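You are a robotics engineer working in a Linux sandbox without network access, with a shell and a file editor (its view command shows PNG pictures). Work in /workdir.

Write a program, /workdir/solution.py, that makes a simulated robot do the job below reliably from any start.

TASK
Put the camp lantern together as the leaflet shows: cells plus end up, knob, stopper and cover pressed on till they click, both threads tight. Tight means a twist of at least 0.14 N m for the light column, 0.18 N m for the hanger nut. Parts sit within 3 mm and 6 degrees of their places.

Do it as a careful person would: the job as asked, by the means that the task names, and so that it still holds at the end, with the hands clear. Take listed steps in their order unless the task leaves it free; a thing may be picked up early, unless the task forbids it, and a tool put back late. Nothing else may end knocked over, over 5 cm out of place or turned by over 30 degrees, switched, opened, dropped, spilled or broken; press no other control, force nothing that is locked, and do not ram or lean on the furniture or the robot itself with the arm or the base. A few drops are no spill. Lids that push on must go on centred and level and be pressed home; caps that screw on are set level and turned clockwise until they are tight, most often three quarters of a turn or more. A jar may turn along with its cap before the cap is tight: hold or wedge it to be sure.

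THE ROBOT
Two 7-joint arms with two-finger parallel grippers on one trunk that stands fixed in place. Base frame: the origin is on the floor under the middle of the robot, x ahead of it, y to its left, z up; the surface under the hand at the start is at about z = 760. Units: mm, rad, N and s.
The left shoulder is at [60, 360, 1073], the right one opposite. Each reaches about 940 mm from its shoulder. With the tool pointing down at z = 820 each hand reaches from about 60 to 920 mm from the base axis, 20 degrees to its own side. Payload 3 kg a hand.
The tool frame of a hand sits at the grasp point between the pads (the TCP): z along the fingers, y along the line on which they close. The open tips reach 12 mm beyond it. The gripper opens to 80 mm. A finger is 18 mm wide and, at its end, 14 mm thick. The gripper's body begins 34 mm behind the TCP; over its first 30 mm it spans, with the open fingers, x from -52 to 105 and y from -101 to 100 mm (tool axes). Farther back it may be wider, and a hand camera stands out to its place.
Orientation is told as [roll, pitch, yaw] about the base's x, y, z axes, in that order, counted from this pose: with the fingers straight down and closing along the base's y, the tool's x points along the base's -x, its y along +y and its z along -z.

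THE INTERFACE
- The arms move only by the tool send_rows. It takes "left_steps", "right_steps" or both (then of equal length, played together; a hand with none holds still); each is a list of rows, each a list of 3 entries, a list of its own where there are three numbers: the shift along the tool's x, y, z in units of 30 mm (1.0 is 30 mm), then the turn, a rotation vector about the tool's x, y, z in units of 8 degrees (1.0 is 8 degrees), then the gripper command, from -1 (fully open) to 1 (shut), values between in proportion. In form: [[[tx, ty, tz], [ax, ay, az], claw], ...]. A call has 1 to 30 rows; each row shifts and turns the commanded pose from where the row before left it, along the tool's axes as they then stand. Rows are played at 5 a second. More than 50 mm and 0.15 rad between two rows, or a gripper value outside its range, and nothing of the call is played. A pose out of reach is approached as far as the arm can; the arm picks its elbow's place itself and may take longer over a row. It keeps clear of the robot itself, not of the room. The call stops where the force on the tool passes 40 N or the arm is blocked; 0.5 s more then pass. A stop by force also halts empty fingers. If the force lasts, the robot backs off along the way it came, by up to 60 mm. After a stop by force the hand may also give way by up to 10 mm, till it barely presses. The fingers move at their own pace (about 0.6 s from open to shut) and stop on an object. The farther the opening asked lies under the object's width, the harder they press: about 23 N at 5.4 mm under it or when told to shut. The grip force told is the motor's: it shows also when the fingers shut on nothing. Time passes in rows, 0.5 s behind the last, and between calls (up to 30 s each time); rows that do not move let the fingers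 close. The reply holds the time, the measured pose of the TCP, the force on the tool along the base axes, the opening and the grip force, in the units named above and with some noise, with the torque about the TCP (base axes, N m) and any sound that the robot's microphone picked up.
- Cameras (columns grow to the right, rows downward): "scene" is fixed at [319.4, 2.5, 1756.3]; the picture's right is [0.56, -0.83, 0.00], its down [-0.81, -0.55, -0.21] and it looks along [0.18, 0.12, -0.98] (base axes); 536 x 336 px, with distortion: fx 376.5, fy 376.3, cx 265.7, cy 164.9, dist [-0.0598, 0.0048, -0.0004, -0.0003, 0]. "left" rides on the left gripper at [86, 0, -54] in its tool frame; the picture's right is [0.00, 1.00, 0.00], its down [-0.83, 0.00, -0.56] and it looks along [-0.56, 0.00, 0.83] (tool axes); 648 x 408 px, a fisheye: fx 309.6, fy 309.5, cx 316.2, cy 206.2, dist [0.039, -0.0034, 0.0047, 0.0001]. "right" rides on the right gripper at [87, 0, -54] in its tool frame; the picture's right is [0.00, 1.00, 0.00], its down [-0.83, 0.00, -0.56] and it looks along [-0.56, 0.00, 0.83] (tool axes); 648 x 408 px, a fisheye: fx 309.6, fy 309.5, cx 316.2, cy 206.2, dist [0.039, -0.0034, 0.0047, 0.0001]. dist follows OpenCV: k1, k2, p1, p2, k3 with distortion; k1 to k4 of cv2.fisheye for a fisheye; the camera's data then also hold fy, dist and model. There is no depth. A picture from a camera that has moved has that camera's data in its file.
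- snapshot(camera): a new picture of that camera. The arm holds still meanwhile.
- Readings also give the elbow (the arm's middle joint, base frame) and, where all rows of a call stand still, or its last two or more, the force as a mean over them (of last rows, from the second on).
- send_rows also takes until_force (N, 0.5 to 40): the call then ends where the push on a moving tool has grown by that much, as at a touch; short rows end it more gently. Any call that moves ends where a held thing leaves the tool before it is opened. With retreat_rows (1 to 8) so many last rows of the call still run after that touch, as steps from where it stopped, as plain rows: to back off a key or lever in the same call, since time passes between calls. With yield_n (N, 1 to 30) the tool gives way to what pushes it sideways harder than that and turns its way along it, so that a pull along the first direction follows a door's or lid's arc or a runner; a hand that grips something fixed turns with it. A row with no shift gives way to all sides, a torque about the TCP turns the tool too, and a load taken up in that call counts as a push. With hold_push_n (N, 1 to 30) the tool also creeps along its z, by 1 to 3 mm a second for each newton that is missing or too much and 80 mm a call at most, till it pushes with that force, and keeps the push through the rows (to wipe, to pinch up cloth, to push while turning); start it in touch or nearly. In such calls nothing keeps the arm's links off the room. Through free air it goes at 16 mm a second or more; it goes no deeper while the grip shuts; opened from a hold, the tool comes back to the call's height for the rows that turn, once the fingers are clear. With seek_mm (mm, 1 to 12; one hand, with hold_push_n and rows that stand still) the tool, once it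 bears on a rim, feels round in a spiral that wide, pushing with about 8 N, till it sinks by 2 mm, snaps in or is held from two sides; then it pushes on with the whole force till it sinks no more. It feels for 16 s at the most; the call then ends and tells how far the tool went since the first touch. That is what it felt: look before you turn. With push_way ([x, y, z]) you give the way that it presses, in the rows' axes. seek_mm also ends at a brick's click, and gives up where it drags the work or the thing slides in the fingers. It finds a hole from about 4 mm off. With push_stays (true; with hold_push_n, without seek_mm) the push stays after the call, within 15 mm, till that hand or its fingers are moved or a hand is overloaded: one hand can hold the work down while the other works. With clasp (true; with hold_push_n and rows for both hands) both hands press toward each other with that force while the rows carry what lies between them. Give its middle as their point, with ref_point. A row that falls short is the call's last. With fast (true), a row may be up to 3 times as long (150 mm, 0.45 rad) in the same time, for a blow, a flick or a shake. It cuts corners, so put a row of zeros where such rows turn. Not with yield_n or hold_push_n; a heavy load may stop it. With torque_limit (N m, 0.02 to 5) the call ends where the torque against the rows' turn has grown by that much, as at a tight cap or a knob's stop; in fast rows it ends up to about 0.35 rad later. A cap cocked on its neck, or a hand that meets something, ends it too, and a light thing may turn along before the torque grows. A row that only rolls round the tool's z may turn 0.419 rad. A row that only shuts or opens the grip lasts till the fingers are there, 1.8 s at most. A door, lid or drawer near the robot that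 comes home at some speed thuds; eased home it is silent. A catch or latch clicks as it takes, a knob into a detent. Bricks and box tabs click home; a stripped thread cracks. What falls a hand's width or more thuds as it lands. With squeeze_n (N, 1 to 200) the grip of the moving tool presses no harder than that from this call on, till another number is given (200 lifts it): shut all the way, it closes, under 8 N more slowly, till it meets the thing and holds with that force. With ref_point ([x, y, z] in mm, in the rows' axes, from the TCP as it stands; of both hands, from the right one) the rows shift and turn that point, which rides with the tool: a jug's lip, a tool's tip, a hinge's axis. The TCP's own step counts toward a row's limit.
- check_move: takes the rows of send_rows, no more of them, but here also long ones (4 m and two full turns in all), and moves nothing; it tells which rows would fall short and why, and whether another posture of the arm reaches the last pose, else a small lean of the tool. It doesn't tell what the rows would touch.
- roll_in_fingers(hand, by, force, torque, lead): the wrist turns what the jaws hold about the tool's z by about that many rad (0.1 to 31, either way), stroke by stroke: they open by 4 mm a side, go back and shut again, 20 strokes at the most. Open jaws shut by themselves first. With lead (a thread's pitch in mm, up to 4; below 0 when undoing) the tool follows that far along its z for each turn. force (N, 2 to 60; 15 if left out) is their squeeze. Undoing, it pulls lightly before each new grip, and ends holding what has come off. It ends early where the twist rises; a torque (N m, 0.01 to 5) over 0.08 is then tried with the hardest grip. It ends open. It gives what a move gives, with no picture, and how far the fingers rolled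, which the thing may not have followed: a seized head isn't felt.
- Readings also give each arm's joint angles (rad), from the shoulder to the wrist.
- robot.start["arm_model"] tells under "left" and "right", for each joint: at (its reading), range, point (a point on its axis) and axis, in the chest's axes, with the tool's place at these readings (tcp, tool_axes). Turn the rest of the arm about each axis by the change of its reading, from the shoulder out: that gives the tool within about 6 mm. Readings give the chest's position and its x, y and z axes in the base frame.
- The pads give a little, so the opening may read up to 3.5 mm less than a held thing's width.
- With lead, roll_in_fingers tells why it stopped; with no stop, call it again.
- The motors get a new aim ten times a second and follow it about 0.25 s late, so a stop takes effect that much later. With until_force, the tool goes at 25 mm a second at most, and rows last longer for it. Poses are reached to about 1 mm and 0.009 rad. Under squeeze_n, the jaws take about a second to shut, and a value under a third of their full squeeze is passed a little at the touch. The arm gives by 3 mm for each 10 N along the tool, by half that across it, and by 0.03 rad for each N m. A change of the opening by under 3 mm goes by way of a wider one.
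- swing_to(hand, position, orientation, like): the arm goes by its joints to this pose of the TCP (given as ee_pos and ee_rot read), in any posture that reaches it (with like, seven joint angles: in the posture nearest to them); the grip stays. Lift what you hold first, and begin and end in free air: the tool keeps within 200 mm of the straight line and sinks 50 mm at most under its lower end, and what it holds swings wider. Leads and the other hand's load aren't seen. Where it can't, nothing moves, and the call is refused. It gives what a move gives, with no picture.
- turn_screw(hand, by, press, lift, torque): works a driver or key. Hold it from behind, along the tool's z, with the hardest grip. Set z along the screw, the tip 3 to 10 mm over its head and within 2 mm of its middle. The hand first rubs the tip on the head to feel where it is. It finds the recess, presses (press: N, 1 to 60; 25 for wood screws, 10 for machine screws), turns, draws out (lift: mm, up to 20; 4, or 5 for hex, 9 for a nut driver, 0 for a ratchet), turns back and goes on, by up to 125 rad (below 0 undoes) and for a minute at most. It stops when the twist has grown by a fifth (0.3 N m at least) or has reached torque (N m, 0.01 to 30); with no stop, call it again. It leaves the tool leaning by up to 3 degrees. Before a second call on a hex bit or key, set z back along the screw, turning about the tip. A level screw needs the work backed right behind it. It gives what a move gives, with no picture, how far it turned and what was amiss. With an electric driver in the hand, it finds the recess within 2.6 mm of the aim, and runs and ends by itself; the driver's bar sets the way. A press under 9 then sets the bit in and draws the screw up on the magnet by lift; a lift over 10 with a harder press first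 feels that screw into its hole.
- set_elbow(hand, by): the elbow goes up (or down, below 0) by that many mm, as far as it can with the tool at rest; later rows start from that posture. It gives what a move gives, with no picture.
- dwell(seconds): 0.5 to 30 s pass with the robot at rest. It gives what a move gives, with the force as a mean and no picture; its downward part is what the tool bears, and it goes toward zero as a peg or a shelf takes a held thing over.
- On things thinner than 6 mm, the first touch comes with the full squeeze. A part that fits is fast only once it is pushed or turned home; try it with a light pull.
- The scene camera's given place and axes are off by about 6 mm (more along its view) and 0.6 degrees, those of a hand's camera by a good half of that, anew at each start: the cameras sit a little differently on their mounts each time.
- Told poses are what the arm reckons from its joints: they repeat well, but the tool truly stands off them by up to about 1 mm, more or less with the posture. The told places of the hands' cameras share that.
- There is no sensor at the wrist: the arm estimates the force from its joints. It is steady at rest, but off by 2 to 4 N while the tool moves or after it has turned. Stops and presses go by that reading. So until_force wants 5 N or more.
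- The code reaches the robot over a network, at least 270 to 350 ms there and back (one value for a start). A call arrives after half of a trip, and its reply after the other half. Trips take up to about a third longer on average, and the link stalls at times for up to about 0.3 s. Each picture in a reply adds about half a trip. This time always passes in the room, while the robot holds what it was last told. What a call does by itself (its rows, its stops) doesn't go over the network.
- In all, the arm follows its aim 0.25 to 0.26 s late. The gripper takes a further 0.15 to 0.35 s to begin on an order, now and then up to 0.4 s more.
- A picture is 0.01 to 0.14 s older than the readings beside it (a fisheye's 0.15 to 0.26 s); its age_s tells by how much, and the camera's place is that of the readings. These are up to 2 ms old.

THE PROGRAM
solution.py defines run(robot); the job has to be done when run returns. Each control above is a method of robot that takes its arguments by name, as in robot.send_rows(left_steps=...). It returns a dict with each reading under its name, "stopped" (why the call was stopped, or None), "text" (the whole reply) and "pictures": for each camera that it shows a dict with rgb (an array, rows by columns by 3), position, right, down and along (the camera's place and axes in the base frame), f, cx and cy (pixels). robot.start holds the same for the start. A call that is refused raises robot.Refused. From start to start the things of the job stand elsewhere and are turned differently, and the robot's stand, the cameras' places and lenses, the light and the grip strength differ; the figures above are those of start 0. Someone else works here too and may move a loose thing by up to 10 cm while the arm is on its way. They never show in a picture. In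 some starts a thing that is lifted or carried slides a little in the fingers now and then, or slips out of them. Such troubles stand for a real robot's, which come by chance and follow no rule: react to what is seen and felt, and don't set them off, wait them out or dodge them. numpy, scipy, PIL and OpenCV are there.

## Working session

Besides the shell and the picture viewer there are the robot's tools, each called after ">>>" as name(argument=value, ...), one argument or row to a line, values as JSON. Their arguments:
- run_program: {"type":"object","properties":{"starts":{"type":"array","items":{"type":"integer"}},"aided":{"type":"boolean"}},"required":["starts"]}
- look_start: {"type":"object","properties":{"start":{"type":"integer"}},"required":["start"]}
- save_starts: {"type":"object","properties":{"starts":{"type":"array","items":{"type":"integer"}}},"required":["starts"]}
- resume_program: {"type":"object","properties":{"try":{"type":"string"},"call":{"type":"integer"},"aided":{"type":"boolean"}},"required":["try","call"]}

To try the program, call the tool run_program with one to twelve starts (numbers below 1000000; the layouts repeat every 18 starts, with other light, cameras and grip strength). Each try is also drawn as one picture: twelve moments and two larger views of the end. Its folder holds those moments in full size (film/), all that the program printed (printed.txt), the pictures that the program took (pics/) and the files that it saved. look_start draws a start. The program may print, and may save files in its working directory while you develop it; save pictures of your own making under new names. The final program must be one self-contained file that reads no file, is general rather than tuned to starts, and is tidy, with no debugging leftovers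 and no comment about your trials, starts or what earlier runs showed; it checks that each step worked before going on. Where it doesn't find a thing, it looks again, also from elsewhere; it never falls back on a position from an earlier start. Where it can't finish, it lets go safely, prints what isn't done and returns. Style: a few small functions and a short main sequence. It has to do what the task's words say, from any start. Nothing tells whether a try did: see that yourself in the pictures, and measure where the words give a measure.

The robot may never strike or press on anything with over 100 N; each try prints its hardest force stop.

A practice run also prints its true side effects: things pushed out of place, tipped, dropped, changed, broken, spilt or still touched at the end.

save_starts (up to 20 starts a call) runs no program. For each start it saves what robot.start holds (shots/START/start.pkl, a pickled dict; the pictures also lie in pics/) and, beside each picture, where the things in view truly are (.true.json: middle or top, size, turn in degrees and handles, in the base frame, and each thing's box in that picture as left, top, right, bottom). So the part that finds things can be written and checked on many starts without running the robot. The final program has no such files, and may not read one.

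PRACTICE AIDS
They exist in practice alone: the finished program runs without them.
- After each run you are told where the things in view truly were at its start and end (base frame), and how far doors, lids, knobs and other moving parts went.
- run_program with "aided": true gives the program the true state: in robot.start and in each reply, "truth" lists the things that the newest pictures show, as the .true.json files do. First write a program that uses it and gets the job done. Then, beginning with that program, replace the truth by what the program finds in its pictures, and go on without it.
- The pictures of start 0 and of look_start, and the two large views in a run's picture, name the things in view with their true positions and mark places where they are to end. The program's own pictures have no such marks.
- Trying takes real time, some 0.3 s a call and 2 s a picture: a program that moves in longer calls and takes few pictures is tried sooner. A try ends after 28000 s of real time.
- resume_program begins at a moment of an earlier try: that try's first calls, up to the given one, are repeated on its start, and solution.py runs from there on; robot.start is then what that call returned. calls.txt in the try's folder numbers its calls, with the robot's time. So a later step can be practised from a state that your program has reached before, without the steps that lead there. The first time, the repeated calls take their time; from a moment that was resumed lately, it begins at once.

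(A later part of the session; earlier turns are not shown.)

```bash
cd /workdir; cat src/c_*.py src/d_*.py
```

```text
# ---------------------------------------------------------------- pictures and model fitting

class View:
    """A hand camera's picture. `mount` corrects the told pose of the camera; `screens` are
    pairs of solids and their pose, the things in the hand's own way."""

    def __init__(self, picture, mount, screens):
        self.rgb = picture["rgb"].astype(np.float32)
        axes = np.transpose([picture["right"], picture["down"], picture["along"]])
        self.told = shift(*picture["position"]) @ turn(*Rotation.from_matrix(axes).as_rotvec(degrees=True))
        self.focal, self.centre = np.array([picture["f"], picture["fy"]]), np.array([picture["cx"], picture["cy"]])
        self.lens = np.r_[picture["dist"][3::-1], 1.0]
        self.mount, self.screens = mount, screens

    @property
    def pose(self):
        return self.told @ self.mount

    def pixels(self, local):
        """Where points given in the camera's own frame show."""
        radius = np.hypot(local[..., 0], local[..., 1]) + 1e-9
        angle = np.arctan2(radius, local[..., 2])
        return local[..., :2] * (angle * np.polyval(self.lens, angle ** 2) / radius)[..., None] * self.focal + self.centre

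    def project(self, points):
        return self.pixels(apply(inv(self.pose), points))

    def inside(self, pixels, border=4):
        within = (pixels > border) & (pixels < np.array(self.rgb.shape[1::-1]) - border)
        return within.all(-1) & (norm((pixels - self.centre) / self.focal, axis=-1) < 1.05)

    def shows(self, points, screens=()):
        seen = self.inside(self.project(points))
        for solids, pose in (*self.screens, *screens):
            back = inv(pose)
            seen[seen] = ~screened(solids, apply(back, place_of(self.pose)), apply(back, points[seen]), 1.0)
        return seen


def sample(image, pixels):
    """An image's values at a 2-D array of pixel positions."""
    return cv2.remap(image, pixels.astype(np.float32), None, cv2.INTER_LINEAR, borderMode=cv2.BORDER_REPLICATE)


# Edge points of a model, their pixels, the normals there and the edge strength along these.
Marks = namedtuple("Marks", "view points pixels normals offsets strength")
Fit = namedtuple("Fit", "pose support")


def mark_edges(view, shape, pose, reach, screens=()):
    """Read the picture across each visible edge of a shape, up to `reach` pixels to either side."""
    points, ways = edges(shape, apply(inv(pose), place_of(view.pose)))
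    pixels = view.project(apply(pose, points))
    runs = view.project(apply(pose, points + 0.1 * ways)) - pixels
    seen = view.shows(apply(pose, points), screens) & (norm(runs, axis=1) > 0.02)
    points, pixels, runs = points[seen], pixels[seen], unit(runs[seen])
    normals = runs[:, ::-1] * [1, -1]
    offsets = np.arange(-np.ceil(reach) - 1, np.ceil(reach) + 1.1, 0.5)
    if not seen.any():
        return Marks(view, points, pixels, normals, offsets[1:-1], np.zeros((0, len(offsets) - 2)))
    lines = pixels[:, None] + normals[:, None] * offsets[:, None]
    colours = sum(sample(view.rgb, lines + side * runs[:, None]) for side in (-1, 0, 1)) / 3
    slopes = ndimage.gaussian_filter1d(colours[:, 2:] - colours[:, :-2], 1.0, axis=1)
    return Marks(view, points, pixels, normals, offsets[1:-1], norm(slopes, axis=2))


def nearest_edges(marks, reach):
    """Offset and weight of the likeliest edge along each normal."""
    g = marks.strength
    peaks = (g[:, 1:-1] >= g[:, 2:]) & (g[:, 1:-1] > g[:, :-2])
    appeal = peaks * np.sqrt(g[:, 1:-1]) * np.exp(-0.5 * (marks.offsets[1:-1] / (0.7 * reach)) ** 2)
    rows, best = np.arange(len(g)), appeal.argmax(1) + 1
    before, top, after = g[rows, best - 1], g[rows, best], g[rows, best + 1]
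    offset = marks.offsets[best] + np.clip(0.25 * (before - after) / np.minimum(before - 2 * top + after, -1e-6), -1, 1)
    return offset, peaks.any(1) * top ** 2 / (top ** 2 + 7.0 ** 2)


def drift(marks, pose, axes):
    """How far each mark moves along its normal for a small step of the shape in these axes."""
    steps = [axes @ nudge(0.05 * step) @ inv(axes) @ pose for step in np.eye(7, 6)]
    moved = marks.view.project(np.array([apply(step, marks.points) for step in steps]))
    return ((moved[:6] - moved[6]) * marks.normals).sum(-1).T / 0.05


def salience(marks):
    """How much the edge at each offset stands out from those near it."""
    gain = marks.strength / (marks.strength + 12)
    return ndimage.maximum_filter1d(gain, 3, axis=1) - ndimage.uniform_filter1d(gain, 25, axis=1)


def evidence(shape, pose, views, screens=()):
    """How plainly the views show the shape at this pose: about 0 if it is not there, 0.2 or more if it is."""
    gains = [salience(mark_edges(view, shape, pose, 6, screens)) for view in views]
    gains = np.concatenate([gain[:, gain.shape[1] // 2] for gain in gains])
    return gains.sum() / (len(gains) + 20)


def search(shape, pose, views, axes, steps, screens=()):
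    """Of the given small steps, take the one that lays the shape's edges best on those seen."""
    score = -1e-6 * norm(steps, axis=1)
    for view in views:
        moves = drift(mark_edges(view, shape, pose, 0, screens), pose, axes) @ steps.T
        if len(moves):
            marks = mark_edges(view, shape, pose, np.abs(moves).max() + 6, screens)
            score += np.take_along_axis(salience(marks), np.rint(2 * (moves - marks.offsets[0])).astype(int), 1).sum(0)
    return axes @ nudge(steps[score.argmax()]) @ inv(axes) @ pose


def grid(*spans, pitch=1.0):
    """All steps within these spans of the six degrees of freedom."""
    return np.array(list(product(*(np.arange(-(s // pitch), s // pitch + 1) * pitch for s in spans))))


def support_of(weight, misfit):
    """The share of a model's edge points that lie on edges of the picture. A few points alone count for little."""
    return np.sum(weight * (np.abs(misfit) < 1.2)) / max(len(weight), 60)


def refine(shape, pose, views, axes, spread, screens=()):
    """Fit the pose to the edges nearby. `spread` tells, in `axes`, how far off it may be."""
    expected, stiffness = pose, np.diag(1 / np.square(spread, dtype=float))
    for reach in (4, 3, 2, 2):
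        marks = [mark_edges(view, shape, pose, reach, screens) for view in views]
        slope = np.vstack([drift(m, pose, axes) for m in marks])
        offset, weight = np.hstack([nearest_edges(m, reach) for m in marks])
        away, step = step_of(inv(axes) @ pose @ inv(expected) @ axes), np.zeros(6)
        for _ in range(5):
            trust = 0.5 * weight / (1 + ((offset - slope @ step) / (0.3 * reach)) ** 2)
            step = np.linalg.solve(slope.T * trust @ slope + stiffness, slope.T * trust @ offset - stiffness @ away)
        pose = axes @ nudge(step) @ inv(axes) @ pose
    return Fit(pose, support_of(weight, offset - slope @ step))


def refit(shape, pose, views, axes, spread, screens, *grids):
    """Refine a pose, unless a step from one of the grids, the likeliest first, leads to a clearly better fit."""
    best = refine(shape, pose, views, axes, spread, screens)
    for steps in grids:
        far = refine(shape, search(shape, pose, views, axes, steps, screens), views, axes, spread, screens)
        best = far if far.support > best.support + 0.07 else best
    return best


def fit_mount(shape, pose, views):
    """Adjust the mount that these views of one thing share, along with the thing's pose."""
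    mount, stiffness = views[0].mount, np.diag(1 / np.square([4, 4, 8, 0.5, 0.5, 0.5] + [1e3] * 6))
    alone = [search(shape, pose, [view], pose, grid(9, 9, 15, 0, 0, 3, pitch=1.5)) for view in views]
    alone = [refine(shape, own, [view], own, [5, 5, 5, 3, 3, 3]).pose for view, own in zip(views, alone)]
    for reach in (2, 4, 3, 2, 2):
        marks = [mark_edges(view, shape, own, reach) for view, own in zip(views, alone)]
        slope = np.vstack([np.c_[-drift(m, pose, m.view.pose), drift(m, pose, pose)] for m in marks])
        offset, weight = np.hstack([nearest_edges(m, reach) for m in marks])
        offset += np.hstack([((m.pixels - m.view.project(apply(pose, m.points))) * m.normals).sum(1) for m in marks])
        away, step = np.r_[step_of(mount), np.zeros(6)], np.zeros(12)
        for slack in (30, 10, 3, 1, 0.5, 0.3, 0.3):
            trust = 0.2 * weight / (1 + ((offset - slope @ step) / (slack * reach)) ** 2)
            step = np.linalg.solve(slope.T * trust @ slope + stiffness, slope.T * trust @ offset - stiffness @ away)
        mount[:] = mount @ nudge(step[:6])
        pose = pose @ nudge(step[6:])
        alone = [pose] * len(views)
    return Fit(pose, support_of(weight, offset - slope @ step))
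# ---------------------------------------------------------------- the arms

FULL_GRIP = 200


class Arm:
    """An arm with its hand and its camera. `part` is what it holds, `held` the pose of that in the tool frame."""

    def __init__(self, robot, side, sounds):
        self.robot, self.side, self.sounds, self.sign = robot, side, sounds, {"left": 1, "right": -1}[side]
        self.shoulder = np.array([60.0, 360.0 * self.sign, 1073.0])
        self.rest = shift(330, 560 * self.sign, 1100) @ FINGERS_DOWN
        self.mount, self.calibrated, self.failed = np.eye(4), False, []
        self.claw, self.part, self.held = -1.0, None, None
        self.note(robot.start)
        self.posture = self.joints

    def note(self, reply):
        def reading(name):
            return reply[f"{self.side}_{name}"]
        angles = Rotation.from_euler("xyz", reading("ee_rot")).as_rotvec(degrees=True)
        self.pose = shift(*reading("ee_pos")) @ turn(*angles) @ FINGERS_DOWN
        self.width, self.push, self.twist = reading("width"), reading("ft_force")[2], reading("ft_torque")[2]
        self.joints = list(reading("joint angles"))
        self.wrist = self.sign * (np.degrees(self.joints[6]) + 45)
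        self.halted = bool(reply["stopped"]) or "out of reach" in reply["text"]
        self.sounds += re.findall("snap|pop", str(reply.get("heard")))

    def holds(self, part):
        return self.width > 0.55 * KINDS[part.name].width - 2

    def easy_heading(self, place):
        """The heading of the tool at which the wrist is in the middle of its range."""
        return bearing(place - self.shoulder) - 45 * self.sign

    def roll(self, pose):
        """How far the wrist is turned from the middle of its range."""
        return wrap(heading_of(pose) - self.easy_heading(place_of(pose)))

    def split(self, pose):
        """A pose as six numbers that can be blended: place, lean, and heading within the wrist's range."""
        lean = unit(np.cross(-UP, pose[:3, 2])) * lean_of(pose @ FINGERS_DOWN)
        return np.r_[place_of(pose), lean[:2], self.easy_heading(place_of(pose)) + self.roll(pose)]

    def strain(self, pose):
        """How near a pose is to the limits of arm and wrist: 0 is easy, 1 is out of reach."""
        x, y, z = (inv(pose) @ np.r_[self.shoulder, 1]).T[:3]
        stretch = np.hypot(np.hypot(x, y) - 88, z + 207)
        across = -self.sign * pose[..., 1, 3] / 380
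        return np.max([(stretch - 600) / 112, (abs(self.roll(pose)) - 90) / 60, across], 0).clip(0)

    def effort(self, *poses):
        """The cost of reaching all these poses: more near one that has failed, infinite out of reach."""
        strain = np.max([self.strain(pose) for pose in poses], 0)
        misses = sum(norm((poses[0] - failed)[..., :3, :] * [60, 60, 60, 1], axis=(-2, -1)) < 30 for failed in self.failed)
        return np.where(strain < 0.93, 4 * strain ** 3 + 5 * misses, np.inf)

    def path(self, start, goal, stride):
        """The poses on the way to a goal, a row apart."""
        first, way = self.split(start), self.split(goal) - self.split(start)
        count = int(max(norm(way[:3]) / stride, (norm(way[3:5]) + abs(way[5])) / 8.4)) + 1
        blends = first + np.outer(np.arange(1, count + 1) / count, way)
        return [shift(*blend[:3]) @ turn(*blend[3:5]) @ turn(z=blend[5]) @ FINGERS_DOWN for blend in blends]

    def play(self, steps, **options):
        """Play steps in the tool frame as rows, in as many calls as it takes. False if they were stopped."""
        rows = [[(step[:3] / 30).tolist(), (step[3:] / 8).tolist(), self.claw] for step in steps]
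        for first in range(0, len(rows), 30):
            try:
                self.note(self.robot.send_rows(**{self.side + "_steps": rows[first:first + 30]}, **options))
            except self.robot.Refused as refusal:
                raise Trouble(f"a move was refused: {refusal}") from refusal
            if self.part and self.claw > 0.9 and not self.holds(self.part):
                lost, self.part = self.part, None
                lost.slipped = self.pose @ self.held
                raise Trouble(f"the {lost.name} has left the fingers")
            if self.halted:
                return False
        return True

    def feel(self, goal, force, stride=5.0):
        """Move toward a goal till the push grows by a force. True if it got there untouched."""
        return self.play(steps_along([self.pose] + self.path(self.pose, goal, stride)), until_force=force)

    def move(self, *goals, stride=48.0, settle=0):
        """Move through free air, and stand for some rows."""
        poses = [self.pose]
        for goal in goals:
            poses += self.path(poses[-1], goal, stride)
        if not self.play(steps_along(poses + poses[-1:] * settle)):
            self.failed.append(goals[-1])
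            raise Trouble(f"the {self.side} hand was stopped on its way")

    def rise(self, height, stride=30.0):
        self.move(shift(z=height) @ self.pose, stride=stride)

    def unwind(self):
        """If the forearm has rolled over, rise and swing back by the joints into the posture that the arm began in."""
        if abs(self.joints[4]) > 1.6:
            with suppress(Trouble):
                self.rise(self.rest[2, 3] - self.pose[2, 3])
            with suppress(self.robot.Refused):
                self.note(self.robot.swing_to(hand=self.side, position=place_of(self.rest).tolist(), orientation=[0, 0, 0],
                                              like=self.posture))

    def spin(self, angle, pace=23.5):
        """Turn clockwise about the tool's own axis, by so many degrees a row."""
        count = int(abs(angle) / pace) + 1
        self.play([np.array([0, 0, 0, 0, 0, angle / count])] * count)

    def stand(self, count=1, **options):
        self.play([np.zeros(6)] * count, **options)

    def open(self, width):
        self.claw = 1 - min(width, 80) / 40
        self.stand()

    def shut(self, force=FULL_GRIP):
        self.claw = 1.0
        self.stand(3, squeeze_n=force)

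    def look(self):
        self.stand()
        picture = self.robot.snapshot(camera=self.side)["pictures"][self.side]
        return View(picture, self.mount, [(gripper(self.width), self.pose)])


def heading_of(tool):
    m = tool @ FINGERS_DOWN
    return np.degrees(np.arctan2(m[..., 1, 0] - m[..., 0, 1], m[..., 0, 0] + m[..., 1, 1]))


def sight(point, heading, pitch, distance):
    """The pose of the tool from which its camera looks at a point."""
    return shift(*point) @ turn(z=heading) @ turn(y=pitch) @ FINGERS_DOWN @ shift(*np.array([0.56, 0, -0.83]) * distance - CAMERA)
```

```bash
cd /workdir; cat src/e_*.py
```

```text
# ---------------------------------------------------------------- finding things

TABLE, MAT = 760.0, 766.0
ORIGIN, CELLS, CELL = np.array([216.0, -564.0]), (528, 752), 1.5


def floor_plan(z, coarse=1):
    """The middles of the cells of a grid over the bench, at a height."""
    x, y = (ORIGIN[k] + (np.arange(CELLS[k] // coarse) + 0.5) * CELL * coarse for k in (0, 1))
    return np.dstack([*np.meshgrid(x, y, indexing="ij"), np.full((len(x), len(y)), z)])


def cell_of(points):
    return tuple(((points[..., k] - ORIGIN[k]) / CELL).astype(np.int32).clip(0, CELLS[k] - 1) for k in (0, 1))


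def grown(image, margin):
    size = 2 * round(margin / CELL) + 1
    return cv2.dilate(image, cv2.getStructuringElement(cv2.MORPH_ELLIPSE, (size, size)))


def distance_from(mask):
    return CELL * cv2.distanceTransform((~mask).astype(np.uint8), cv2.DIST_L2, 5)


class Part:
    """`slipped` is the pose at which it left the fingers, if it did."""

    def __init__(self, name, shape, pose):
        self.name, self.shape, self.pose, self.slipped = name, shape, pose, None

    @property
    def middle(self):
        return apply(self.pose, height_of(self.shape) / 2 * UP)

    @property
    def upright(self):
        return lean_of(self.pose) < 30

    def is_at(self, pose, slack):
        return norm(apply(pose, height_of(self.shape) / 2 * UP) - self.middle) < slack

    def turn_over(self):
        """Swap the ends."""
        self.pose = self.pose @ shift(z=height_of(self.shape)) @ turn(x=180)

    def bed(self, mat):
        """If the part has fallen and seems to lie about on the mat or the table, let it rest right there."""
        points = apply(self.pose, hull_of(self.shape))
        rise = (np.where(mat[cell_of(points)], MAT, TABLE) - points[:, 2]).max()
        if not self.upright and rise > -3:
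            self.pose = shift(z=rise) @ self.pose


def screens_of(parts):
    return [(part.shape.solids, part.pose) for part in parts]


def heights_of(parts):
    """The top of the parts over each cell."""
    heights = np.zeros(CELLS, np.float32)
    for corners in sorted((apply(p.pose, hull(s)) for p in parts for s in p.shape.solids + p.shape.bulk),
                          key=lambda corners: corners[:, 2].max()):
        cv2.fillConvexPoly(heights, cv2.convexHull(np.transpose(cell_of(corners)[::-1]).copy()), corners[:, 2].max())
    return heights


def resting(shape, tip):
    """The pose of a shape, tipped this way, that rests on z = 0 with its middle over the origin."""
    pose = tip @ shift(z=-height_of(shape) / 2)
    return shift(z=-apply(pose, hull_of(shape._replace(bulk=())))[:, 2].min()) @ pose


def attitudes(name, shape, upright):
    """The ways in which a part can stand, or else lie, on a level surface."""
    period = KINDS[name].period
    if upright:
        tips, spins = [np.eye(4)], np.arange(0, period, 15 if period == 15 else 5)
    else:
        tips, spins = [turn(y=90)] + [turn(x=90), turn(x=180)] * (period > 15), np.arange(0, 360, 10)
    tips = [resting(shape, tip) for tip in tips]
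    return [turn(z=spin) @ tip for tip in tips for spin in spins if abs(tip[2, 2]) < 0.5 or spin < period]


def locate(part, views, screens, span):
    """Move a part's pose to where the views show it, within about a span of where it was thought to be."""
    shape, pose, top = part.shape, part.pose, height_of(part.shape)
    leans = grid(0, 0, 0, 14, 14, 0, pitch=2)

    def axes(height):
        return shift(*apply(pose, height * UP))
    pose = search(shape, pose, views, axes(top / 2), grid(span, span, 6, 0, 0, 3, pitch=1.5), screens)
    if part.name != "base":
        pose = search(shape, pose, views, axes(top if lean_of(pose) < 45 else top / 2), leans, screens)
        pose = search(shape, pose, views, axes(top / 2), grid(3, 3, 3, 0, 0, 4), screens)
    return refine(shape, pose, views, axes(top / 2), [4, 4, 4, 4, 4, 4], screens).pose


def straightened(shape, pose):
    """A lean too small to come from standing on the mat's edge is taken for none: the part stands on mat or table.
    Of a round part that does lean, the y axis is taken to be level."""
    if np.tan(np.radians(min(lean_of(pose), 45))) > 0.75 * (MAT - TABLE) / max(2 * solid.a for solid in shape.solids):
        return pose @ turn(z=bearing(-pose[2, :2]) * all(solid.a == solid.r for solid in shape.solids))
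    half = height_of(shape) / 2 * UP
    x, y, z = apply(pose, half) - half
    return shift(x, y, next((level for level in (MAT, TABLE) if abs(level - z) < 3), z)) @ turn(z=bearing(pose[:2, 0]))


def likeness(tones, colour):
    """How like a colour these tones (logarithms of colours) are, from 0 to 1. Gloss may make them paler."""
    wanted = np.log(colour, dtype=np.float32)
    grey, hue = unit(np.ones(3, np.float32)), wanted - wanted.mean()
    light, tint, stray = np.array([grey, unit(hue), np.cross(grey, unit(hue))]) @ tones.T
    tint -= tint.clip(0.6 * norm(hue), 1.4 * norm(hue))
    return np.exp(-(tint ** 2 + stray ** 2) / 0.06 - (light - grey @ wanted) ** 2 / 1.5)


def cast(view, points):
    """The cells of the mat before which points stand in a view, as columns and rows."""
    eye = place_of(view.pose)
    return np.transpose(cell_of(eye + (points - eye) * (eye[2] - MAT) / np.maximum(eye[2] - points[:, 2:], 20))[::-1]).copy()


def covered(view, screens):
    """Which cells of the mat are hidden from a view."""
    mask = np.zeros(CELLS, np.uint8)
    for solids, pose in screens:
        for solid in solids:
            cv2.fillConvexPoly(mask, cv2.convexHull(cast(view, apply(pose, hull(solid)))), 1)
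    return grown(mask, 1.5) > 0


def sharpness(colours):
    roots = np.sqrt(cv2.GaussianBlur(colours, None, 0.5) + 4)
    return np.sqrt(cv2.transform(cv2.Sobel(roots, -1, 0, 1) ** 2 + cv2.Sobel(roots, -1, 1, 0) ** 2, np.ones((1, 3))))


def probes(shape):
    """Points throughout a shape, and points in a layer round it."""
    radius, half = max(solid.a for solid in shape.solids), height_of(shape) / 2
    pitch = np.clip((radius ** 2 * half / 10) ** (1 / 3), 4, max(4, half / 1.5))
    points = grid(radius + 5 + pitch, radius + 5 + pitch, half + 5 + pitch, pitch=pitch) + half * UP
    depth = depth_in(shape.solids, points)
    layer = points[(depth < -3) & (depth > -3 - pitch)]
    return points[depth > 0.4], layer[::len(layer) // 150 + 1]


@lru_cache(maxsize=None)
def scatter(count, length, angle):
    """Poses strewn about the origin, the first of them right at it."""
    steps = np.random.default_rng(0).normal(size=(count, 6)) * np.repeat([length, angle], 3)
    return np.array([np.eye(4), *map(nudge, steps)])


# The first survey's views, and the parts as they stood then.
Record = namedtuple("Record", "views screens")
# Parts that are told by their colour wherever they fall, and how widely the attitudes that they fall into vary.
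VIVID, TUMBLE = {"cell": PURPLE, "cover": TEAL, "roof": TEAL}, {"cell": 90, "column": 90, "rod": 90, "cover": 15, "roof": 15}


class Scan:
    """Views of the bench, laid over one another at a height: what is truly at that height comes out sharp."""

    def __init__(self, views, first):
        self.views, self.first, self.levels, self.beige = views, first, {}, {}
        for view in views:
            colours, weight = self.laid(view, MAT)
            red, green, blue = (tones := np.log(colours[weight > 0.7] + 8)).T
            beige = tones[(red - blue > 0.2) & (red > green) & (red - green < 0.3) & (green > 4.2)]
            self.beige[view] = np.median(beige, 0) if len(beige) > 2000 else np.log(BEIGE, dtype=np.float32)
        labels, count = ndimage.label(ndimage.binary_opening(self.votes(())[0] > 0.5, iterations=3))
        patches = [np.argwhere(labels == k + 1) for k in range(count)]
        patches = [patch for patch in patches if len(patch) * CELL ** 2 > 250 ** 2]
        if not patches:
            raise Trouble("the mat is not in sight")
        beyond_floor = max(patches, key=lambda patch: patch[:, 0].mean())
        corners = cv2.boxPoints(cv2.minAreaRect(beyond_floor[:, ::-1].astype(np.int32)))
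        self.mat = cv2.fillConvexPoly(np.zeros(CELLS, np.uint8), np.rint(corners).astype(np.int32), 1) > 0
        self.aside = distance_from(self.mat)

    def laid(self, view, z, screens=()):
        """The colour of each cell in a view, and how well the view shows it."""
        points = floor_plan(z, 4 if screens else 8)
        shown = view.shows(points.reshape(-1, 3), screens).reshape(points.shape[:2])
        weight = ndimage.binary_erosion(shown, border_value=1) * 300 / norm(points - place_of(view.pose), axis=2)
        pixels, weight = (cv2.resize(coarse.astype(np.float32), CELLS[::-1]) for coarse in (view.project(points), weight))
        return sample(view.rgb, pixels), weight

    def votes(self, screens):
        """For each cell, the shares of the views in which it looks like the mat, and like neither mat nor table."""
        mat, other, total = 0, 0, 0.05
        for view in self.views:
            colours, weight = self.laid(view, MAT, screens)
            tones = np.log(cv2.blur(colours, (3, 3)) + 8) - self.beige[view]
            light = tones.mean(2)
            like = (norm(tones - light[..., None], axis=2) < 0.06) & (light > -0.5) & (light < 0.25)
            mat, other, total = mat + weight * like, other + weight * (~like & (light > -0.5)), total + weight
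        return mat / total, other / total

    def ground(self, parts):
        """The height of all but the parts. What is not bare is taken to be the higher, the wider it is."""
        clutter = ndimage.binary_opening(self.votes(screens_of(parts))[1] > 0.7, iterations=2)
        clutter[:self.mat.any(1).argmax()] = False
        clutter = ndimage.binary_fill_holes(clutter) & (grown(heights_of(parts), 6) == 0)
        heights = MAT + np.maximum(14, 1.3 * distance_from(~clutter))
        return np.where(clutter, heights, np.where(self.mat, MAT, TABLE)).astype(np.float32)

    def level(self, z):
        """The tone of each cell, and its edge as a vector at twice the edge's angle."""
        z = TABLE + 3 * round((z - TABLE) / 3)
        if z not in self.levels:
            tones, edge, total = 0, 0, 1e-3
            for view in self.views:
                colours, weight = self.laid(view, z)
                dx, dy = (cv2.Sobel(np.sqrt(colours + 4), -1, *way) for way in ((0, 1), (1, 0)))
                xx, xy, yy = (cv2.transform(square, np.ones((1, 3))) for square in (dx * dx, dx * dy, dy * dy))
                edge = edge + np.dstack([xx - yy, 2 * xy]) * (weight / (xx + yy + 12))[..., None]
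                tones, total = tones + (np.log(colours + 8) - self.beige[view]) * weight[..., None], total + weight
            edge = cv2.GaussianBlur(edge / (total[..., None] + 0.5), None, 0.6)
            tones = tones / total[..., None] + np.log(BEIGE, dtype=np.float32)
            self.levels[z] = [np.rint(layer * 1000).astype(np.int16).reshape(-1, layer.shape[2]) for layer in (tones, edge)]
        return self.levels[z]

    def read(self, layer, point, cells):
        """The tone (layer 0) or the edge (1) at a point, when its origin is moved over each of the cells."""
        moved = cells + int(np.rint(point[:2] / CELL) @ [CELLS[1], 1])
        return self.level(point[2])[layer].take(moved, 0, mode="clip") * np.float32(0.001)

    def colour_fit(self, name, pose, cells, most=None):
        spots = list(KINDS[name].spots.items())[:most]
        fits = [likeness(self.read(0, apply(pose, spot), cells), colour) for spot, colour in spots]
        return np.mean(fits, 0) if fits else np.full(len(cells), 0.9)

    def outline_fit(self, shape, pose, cells):
        points, ways = edges(shape, pose[2, :3] * 3e3, 5.0)
        marks = [mark for mark in zip(apply(pose, points), ways @ pose[:2, :3].T @ [1, 1j]) if mark[0][2] < MAT + 105]
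        marks = marks[::len(marks) // 80 + 1]
        return sum(self.read(1, point, cells) @ -np.complex64([way * way]).view(np.float32) for point, way in marks) / len(marks)

    def guesses(self, name, shape, upright, known):
        """The likeliest poses of a part, away from the known parts."""
        rests = [shift(z=z) @ pose for pose in attitudes(name, shape, upright) for z in (TABLE, MAT)]
        free = np.flatnonzero((grown(heights_of(known), 4) == 0) & (self.aside < 200))
        score, which = np.zeros(CELLS), np.zeros(CELLS, int)
        for k, rest in enumerate(rests):
            cells = free[self.colour_fit(name, rest, free, 1) > 0.02]
            fit = self.outline_fit(shape, rest, cells) + 0.4 * self.colour_fit(name, rest, cells).clip(0, 0.7) - self.aside.flat[cells] / 1000
            better = fit > score.flat[cells]
            score.flat[cells[better]], which.flat[cells[better]] = fit[better], k
        peaks = np.argwhere((score > 0.1) & (score == ndimage.maximum_filter(score, 9)))
        peaks = peaks[np.argsort(-score[tuple(peaks.T)])][:16]
        return [shift(*ORIGIN + (peak + 0.5) * CELL) @ rests[which[tuple(peak)]] for peak in peaks]

    def signs(self, view, name, known):
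        """For each cell of the mat, from -1 to 1: whether the view shows a part of this kind before it.
        The sign is the part's colour, or else edges that the first survey did not show from the same place."""
        colours, weight = self.laid(view, MAT)
        hidden = covered(view, screens_of(known))
        if name in VIVID:
            tones = np.log(colours + 8) - self.beige[view] + np.log(BEIGE, dtype=np.float32)
            signs = (6 * likeness(tones.reshape(-1, 3), VIVID[name]).reshape(CELLS) - 1).clip(-0.7, 1)
            return (weight > 0.1) * ~hidden * signs
        for old in self.first.views:
            if norm(place_of(old.pose - view.pose)) < 8:
                then, old_weight = self.laid(old, MAT)
                then = grown(sharpness(then), 1.5)
                for part in known:
                    points = edges(part.shape, apply(inv(part.pose), place_of(view.pose)))[0]
                    for cell in cast(view, apply(part.pose, points)).tolist():
                        cv2.circle(then, cell, 2, 99, -1)
                signs = cv2.morphologyEx((sharpness(colours) - 1.2 * then).clip(0, 6) / 3 - 1, cv2.MORPH_CLOSE, np.ones((3, 3)))
                trust = np.where(signs > 0, 1 - 0.6 * (hidden | covered(old, self.first.screens)), (2 - then / 6).clip(0, 1) * ~hidden)
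                return (np.minimum(weight, old_weight) > 0.1) * trust * signs
        return np.zeros(CELLS)

    def cloud(self, name, known):
        """How far the views agree on such signs, in cubes of two cells from the table up."""
        cloud = np.zeros((66, CELLS[0] // 2, CELLS[1] // 2), np.float32)
        for view in self.views:
            signs = cv2.resize(self.signs(view, name, known).astype(np.float32), cloud.shape[:0:-1], interpolation=cv2.INTER_AREA)
            eye = place_of(view.pose)
            row, column = (eye[:2] - ORIGIN) / (2 * CELL) - 0.5
            for k, layer in enumerate(cloud):
                scale = (eye[2] - TABLE - 2 * CELL * k) / (eye[2] - MAT)
                layer += cv2.warpAffine(signs, np.c_[scale * np.eye(2), (1 - scale) * np.array([column, row])], signs.shape[::-1])
        return np.tanh(cloud / 2)

    def sightings(self, name, shape, known):
        """Poses of a fallen part, however it lies or leans, and how well each fills the cloud of signs."""
        cloud, corner = self.cloud(name, known), np.r_[ORIGIN + CELL, TABLE]
        (inner, layer), rim, middle = probes(shape), hull_of(shape._replace(bulk=()))[::3], shift(z=height_of(shape) / 2)
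        floor, tops, tumble = np.where(self.mat, MAT, TABLE), heights_of(known), TUMBLE.get(name, 0)

        def fill(poses):
            cubes = (apply(poses, np.vstack([inner, layer])) - corner) / (2 * CELL)
            signs = ndimage.map_coordinates(cloud, cubes.T[[2, 0, 1]], order=1, mode="nearest")
            points = apply(poses, rim)
            cells, heights = cell_of(points), points[..., 2]
            sunk, aloft = (floor[cells] - heights).max(1), (heights - np.maximum(floor, tops)[cells]).min(1)
            inside = (tops[cell_of(apply(poses, inner))] > apply(poses, inner)[..., 2] + 3).mean(1) * (name != "cover")
            return (signs[:len(inner)].mean(0) - 0.7 * signs[len(inner):].clip(0).mean(0) - 0.03 * sunk.clip(0) - 0.008 * aloft.clip(0)
                    - 0.4 * inside - 0.1 * abs(np.sin(np.radians(2 * lean_of(poses)))))

        density, found = ndimage.uniform_filter(cloud.clip(0), 3), []
        peaks = np.argwhere((density > 0.25) & (density == ndimage.maximum_filter(density, 7)))
        tips = np.vstack([scatter(100, 0, tumble) @ turn(z=spin) for spin in range(0, 90, 15)] + [scatter(600, 0, tumble)])
        for seed in corner + 2 * CELL * peaks[np.argsort(-density[tuple(peaks.T)])][:, [1, 2, 0]]:
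            if len(found) < 8 and all(depth_in(shape.solids, apply(inv(pose), seed)) < -15 for _, pose in found):
                poses = np.vstack([shift(*seed) @ tips @ shift(*-point) for point in inner[::len(inner) // 12 + 1]])
                for size in (4, 4, 3, 2, 1, 1):
                    poses = poses[fill(poses).argmax()] @ middle @ scatter(400, size, size * bool(tumble)) @ inv(middle)
                found.append((fill(poses).max(), poses[fill(poses).argmax()]))
        return sorted((entry for entry in found if entry[0] > 0.15), key=lambda entry: -entry[0])

    def rating(self, part, screens):
        """How well edges, colours and place speak for a part: beyond doubt from about 0.35 on."""
        cell = cell_of(part.middle)
        colours = self.colour_fit(part.name, shift(*-part.middle[:2]) @ part.pose, np.array([cell[0] * CELLS[1] + cell[1]]))[0]
        odd = self.aside[cell] / 3000 + (lean_of(part.pose) > 45) * (0.02 if KINDS[part.name].spots else 0.08)
        if part.name == "rod" and not part.upright:
            # It mirrors the room, so its colour tells nothing. Edges that run on beyond its ends are another thing's.
            colours = 0.9
            odd += max(0, *(evidence(part.shape, part.pose @ shift(z=z), self.views, screens) for z in (-90, 90)))
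        return evidence(part.shape, part.pose, self.views, screens) + 0.15 * colours - odd

    def find(self, name, shape, count, known, may_lie, last_seen):
        """Rated candidates for the parts of a kind, best first. Where one was last seen it is likelier to be;
        what looked the same at the first survey and was taken for no part then is less likely to be one."""
        screens, rated, sightings = screens_of(known), [], []

        def rate(pose, seen_there=False):
            part = Part(name, shape, locate(Part(name, shape, pose), self.views, screens, 3 + KINDS[name].width / 25))
            rating = self.rating(part, screens)
            if self.first.views and rating < 0.35 and not seen_there:
                rating -= np.clip(evidence(shape, part.pose, *self.first), 0, 0.12)
            rated.append((rating + 0.06 * seen_there, part))

        def guess(upright):
            poses = self.guesses(name, shape, upright, known)
            for pose in poses[:count] + sorted(poses[count:], key=lambda pose: -self.rating(Part(name, shape, pose), screens))[:3]:
                rate(pose)

        def best(least):
            found, bonus = [], lambda part: max([0] + [fill / 4 for fill, pose in sightings if part.is_at(pose, 16)])
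            for rating, part in sorted(((rating + bonus(part), part) for rating, part in rated), key=lambda entry: -entry[0]):
                if rating > least and all(depth_in(shape.solids, apply(inv(p.pose), part.middle)) < -7 for _, p in found):
                    found.append((rating, part))
            return found

        def in_doubt():
            return may_lie and (len(best(0.33)) < count or name in ("stopper", "knob"))

        for pose in last_seen:
            rate(pose, True)
        guess(True)
        if in_doubt() and name != "globe":
            sure = [part for _, part in best(0.33)] * (count > 1)
            sightings += self.sightings(name, shape, known + sure)[:count - len(sure) + 2]
            sightings += [(fill, pose @ shift(z=70) @ turn(x=180)) for fill, pose in sightings if name == "column"]
            for _, pose in sightings:
                rate(pose)
        if in_doubt() or may_lie and name == "nut" and sightings:
            guess(False)
        return best(0.2)
```

```bash
cd /workdir; cat src/f_*.py
```

```text
# ---------------------------------------------------------------- choosing the moves

# The part, the arm, the tool's pose in the part's frame, the pose that the part is to get, and how awkward it all is.
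Plan = namedtuple("Plan", "part arm grip goal cost")
NO_PLAN = Plan(None, None, None, None, np.inf)
MOST_LEAN = 50


class Relief:
    """The height of everything on the bench."""

    def __init__(self, ground, parts):
        heights = np.maximum(ground, heights_of(parts))
        self.grown = {margin: grown(heights, margin) for margin in (2, 7, 18)}

    def rise(self, poses, points, margin):
        """How far points, carried by each of the poses, would have to rise to clear all within a margin."""
        points = apply(poses, points)
        return (self.grown[margin][cell_of(points)] - points[..., 2]).max(-1)

    def crowding(self, poses, opening):
        """How tight a place each of these poses is for the hand: infinite where it does not fit."""
        cost = np.where(lean_of(poses @ FINGERS_DOWN) < MOST_LEAN, 0.0, np.inf)
        for margin, room, weight in ((2, 0.4, 1e9), (7, 5, 0.2), (18, 10, 0.05)):
            fits = cost < 1e3
            cost[fits] += weight * (self.rise(poses[fits], hand_points(opening), margin) + room).clip(0, 12)
        return np.where(cost < 1e3, cost, np.inf)


def opening_for(name):
    return KINDS[name].width + (8 if name in ("knob", "stopper") else 11)


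@lru_cache(maxsize=None)
def grips_of(name, upright):
    """Poses of the tool at which it can hold a part, in the part's frame, and how awkward each is."""
    kind, options = KINDS[name], []
    tilts = (0, 10, 20, 30, 40, 48) if upright else (30, 40, 48, 60, 75, 90, 105, 120, 135, 150, 180)
    for (rank, height), tilt, side in product(enumerate(kind.grips[:1 if upright else None]), tilts, (1, -1)):
        for back in ((3.5, 7) if tilt else (0,)) if upright else (0, 5, 8, 11, 13, 15):
            grip = shift(z=height) @ turn(y=side * tilt) @ FINGERS_DOWN @ shift(z=-back)
            points = apply(grip, hand_points(opening_for(name)))
            if (side > 0 or tilt % 180) and depth_in(SHAPES[name].solids + SHAPES[name].bulk, points).max() < -1.5:
                spins = range(0, 360, 15 if upright and name != "stopper" else 90)
                cost = tilt / 8 * upright + back / 7 + rank / 4
                options += [(turn(z=spin) @ grip, cost) for spin in spins]
                if upright:
                    break
    return tuple(map(np.array, zip(*options)))


def hover_pose(name, tool, lift):
    """From where the hand's camera sees both a held part and its place: a wide part is held aside."""
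    hover = shift(z=lift) @ tool
    hover[..., :2, 3] -= 70 * unit(tool[..., :2, 0]) * (name in ("cover", "roof"))
    return hover


def choose_plan(bench, part, goals, lift, most_tilt=180, penalty=lambda tools: 0):
    """The least awkward way to take a part and bring it to one of the goals, coming from so high above."""
    relief, opening = bench.relief(but=part), opening_for(part.name)
    grips, costs = grips_of(part.name, part.upright)
    usable = (lean_of(grips @ FINGERS_DOWN) < most_tilt + 1) & (abs((part.pose @ grips)[:, 2, 1]) < 0.3)
    grips, tools = grips[usable], part.pose @ grips[usable]
    costs = costs[usable] + relief.crowding(tools, opening)
    options = [(cost + 0.6 * (arm is not bench.working), arm, grip) for arm in bench.arms
               for grip, cost in zip(grips, costs + arm.effort(tools, shift(z=70) @ tools))]
    best, unsteady = NO_PLAN, np.where(lean_of(goals) < 45, lean_of(goals) / 6, 0)
    for cost, arm, grip in sorted(options, key=lambda option: option[0]):
        if cost >= best.cost - 0.5:
            break
        tools = goals @ grip
        total = cost + unsteady + penalty(tools) + arm.effort(tools, hover_pose(part.name, tools, lift))
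        total[total < best.cost] += relief.crowding(tools[total < best.cost], opening)
        if total.min() < best.cost:
            best = Plan(part, arm, grip, goals[total.argmin()], total.min())
    return best


def lift_for(bench, step):
    """How far above its seat a part is clear of the lantern."""
    return height_of(bench.lantern.shape) + 15 - step.seat[2, 3]


def plan_fitting(bench, step):
    """The best way to take a part for a step straight to its seat."""
    lantern, mouth = bench.lantern, apply(step.seat, (step.guide + 10) * UP)

    def blindness(tools):
        """Column and globe must not hide a rod's hole from the camera."""
        eyes = apply(inv(lantern.pose) @ tools, [CAMERA])[:, 0]
        return 12 * screened(lantern.shape.solids, mouth, eyes, 6) if step.name == "rod" else 0

    seats = np.array([lantern.pose @ step.seat @ turn(z=spin) for spin in range(0, 360, KINDS[step.name].period)])
    parts = [part for part in bench.loose if part.name == step.name and (part.upright or part.name == "rod")]
    most_tilt = 0 if step.hold == "thread" else 180
    plans = [choose_plan(bench, part, seats, lift_for(bench, step), most_tilt, blindness) for part in parts]
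    return min([NO_PLAN, *plans], key=lambda plan: plan.cost)


def free_spots(bench, part, shunned):
    """A few bare places on the mat for a part, well away from other things and from the shunned points."""
    things = (np.maximum(bench.ground, heights_of(bench.parts(but=part))) > MAT + 1) | bench.racks
    radius = norm(apply(part.pose, hull_of(part.shape))[:, :2] - part.middle[:2], axis=1).max()
    places, spots = floor_plan(MAT), []
    score = distance_from(things).clip(0, 70 + radius)
    score -= sum((170 - norm(places[..., :2] - point[:2], axis=2)).clip(0) for point in shunned) / 2
    score[distance_from(things | ~bench.mat) < radius + 15] = -np.inf
    while len(spots) < 4 and np.isfinite(score.max()):
        spots.append(places.reshape(-1, 3)[score.argmax()])
        score[norm(places - spots[-1], axis=2) < 70] = -np.inf
    return spots


def plans_aside(bench, part, shunned):
    """Ways to stand a part on a free spot, and for a fallen one also ways to lay it there."""
    tips = [np.eye(4)]
    if not part.upright and height_of(part.shape) < 30:
        tips += [turn(*lean) for lean in ((12, 0), (-12, 0), (0, 12), (0, -12))]
    groups = [[turn(z=spin) @ resting(part.shape, tip) for tip in tips for spin in range(0, 360, 45)]]
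    if not part.upright:
        groups += [[pose] for pose in attitudes(part.name, part.shape, False)[::9] if lean_of(pose) < 135]
    spots = free_spots(bench, part, shunned)
    plans = [choose_plan(bench, part, np.array([shift(*spot) @ pose for spot in spots for pose in group]), 60)
             for group in groups if spots]
    return [plan for plan in plans if plan.arm]


def look_ahead(bench, step, depth):
    """The first move of the cheapest way to a step, with up to `depth` things set elsewhere before it."""
    wanted = [part for part in bench.loose if part.name == step.name]
    best = plan_fitting(bench, step)
    best = best._replace(cost=min(best.cost, 40 if any(part.upright for part in wanted) else 80))
    busy = [place_of(bench.lantern.pose @ step.seat)] + [part.middle for part in wanted]
    for part in bench.loose if depth else ():
        if min(norm((part.middle - point)[:2]) for point in busy) < 130 + part.shape.solids[0].a:
            for aside in plans_aside(bench, part, [point for point in busy if norm(point - part.middle) > 1]):
                cost, pose = aside.cost / 2 + (7 if part.name == "rod" else 4), part.pose
                if cost < best.cost:
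                    part.pose = straightened(part.shape, aside.goal)
                    cost += look_ahead(bench, step, depth - 1).cost
                    part.pose = pose
                    best = aside._replace(cost=cost) if cost < best.cost else best
    return best


def next_move(bench, step):
    """The plan for a step, or for a move that makes way for it. Of a fallen rod, the handier end is taken for the top."""
    if not any(part.name == step.name for part in bench.loose):
        raise Trouble(f"no {step.name} is in sight")
    for rod in [part for part in bench.loose if part.name == step.name == "rod" and not part.upright]:
        cost = look_ahead(bench, step, 1).cost
        rod.turn_over()
        if look_ahead(bench, step, 1).cost > cost:
            rod.turn_over()
    for depth in range(3):
        plan = look_ahead(bench, step, depth)
        if plan.cost < 9 + 15 * depth:
            break
    if not plan.arm:
        raise Trouble(f"there is no way to fit the {step.name}")
    return plan


# The arm, the tool's pose in the base's frame, the well that it hooks, how that is shifted, and how awkward it all is.
Drag = namedtuple("Drag", "arm hook well move cost")
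# Poses of the tool, seen from a well, with the edge of one open fingertip sunk into it so that it pulls toward -x.
HOOKS = [turn(z=skew) @ shift(-3.5, 0, 34.5) @ turn(y=-25) @ shift(9, aside, 12) @ turn(z=flip) @ FINGERS_DOWN
         for skew in (0, -20, 20) for aside in (-47, 47) for flip in (0, 180)]


def dragged(pose, well, move):
    """The poses of the base while one of its wells is drawn along a straight line. It swings after that like a trailer."""
    way = [pose]
    for _ in range(8):
        point = apply(way[-1], well)
        lever = point - apply(way[-1], (0, -8, 0))
        spin = np.degrees(np.cross(lever, move / 8)[2] / (lever @ lever + 62 ** 2))
        way.append(shift(*point + move / 8) @ turn(z=spin) @ shift(*-point) @ way[-1])
    return np.array(way)


def site_cost(bench, pose):
    """How awkward the work will be with the base at this pose."""
    relief = Relief(bench.ground, [Part("base", bench.lantern.shape, pose), *bench.loose])
    cost = sum(max(0, 125 - norm((part.middle - place_of(pose))[:2])) / 15 for part in bench.loose if part.name == "rod")
    for step in LEAFLET[:2]:
        grips, costs = grips_of(step.name, True)
        tools = pose @ step.seat @ grips
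        costs = costs + relief.crowding(tools, opening_for(step.name))
        cost += min(12, *((costs + arm.effort(tools)).min() for arm in bench.arms))
    top = place_of(pose) + 250 * UP
    return cost + min(30, *(3 * arm.effort(shift(*top) @ turn(z=arm.easy_heading(top)) @ FINGERS_DOWN) for arm in bench.arms))


def plan_drawing(bench):
    """A way to draw the base over bare mat to a place where the work is much easier, if there is one."""
    base, bottom = bench.lantern, hull_of(bench.lantern.shape) * [1, 1, 0]
    things = (np.maximum(bench.ground, heights_of(bench.loose)) > MAT + 1) | bench.racks
    room, relief = distance_from(things), bench.relief(but=base)
    needed = min(room[cell_of(apply(base.pose, bottom))].min() - 2, 12)
    best = Drag(None, None, None, None, site_cost(bench, base.pose) - 3)
    for well, length, course in product(np.c_[WELLS, np.zeros(4)], (50, 90, 130), range(-40, 41, 20)):
        move = apply(turn(z=course), (-length, 0, 0))
        way = dragged(base.pose, well, move)
        clear = room[cell_of(apply(way, bottom))].min(1)
        on_mat = bench.mat[cell_of(apply(way[-1], bottom))].all()
        if move @ base.pose[:3, :3] @ well < 0 or clear.min() < needed or clear[-1] < 12 or not on_mat:
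            continue
        site = site_cost(bench, way[-1]) + abs(wrap(bearing(way[-1, :2, 0]) - bearing(base.pose[:2, 0]))) / 30
        for hook, arm in product(HOOKS, bench.arms) if site < best.cost else ():
            tools = np.array([shift(*apply(pose, well)) @ turn(z=course) @ hook for pose in way])
            cost = site + (arm.effort(tools) + relief.crowding(tools, 80)).max() / 2 + abs(wrap(heading_of(hook), 180)) / 40
            if cost < best.cost:
                best = Drag(arm, inv(base.pose) @ tools[0], well, move, cost)
    return best
```

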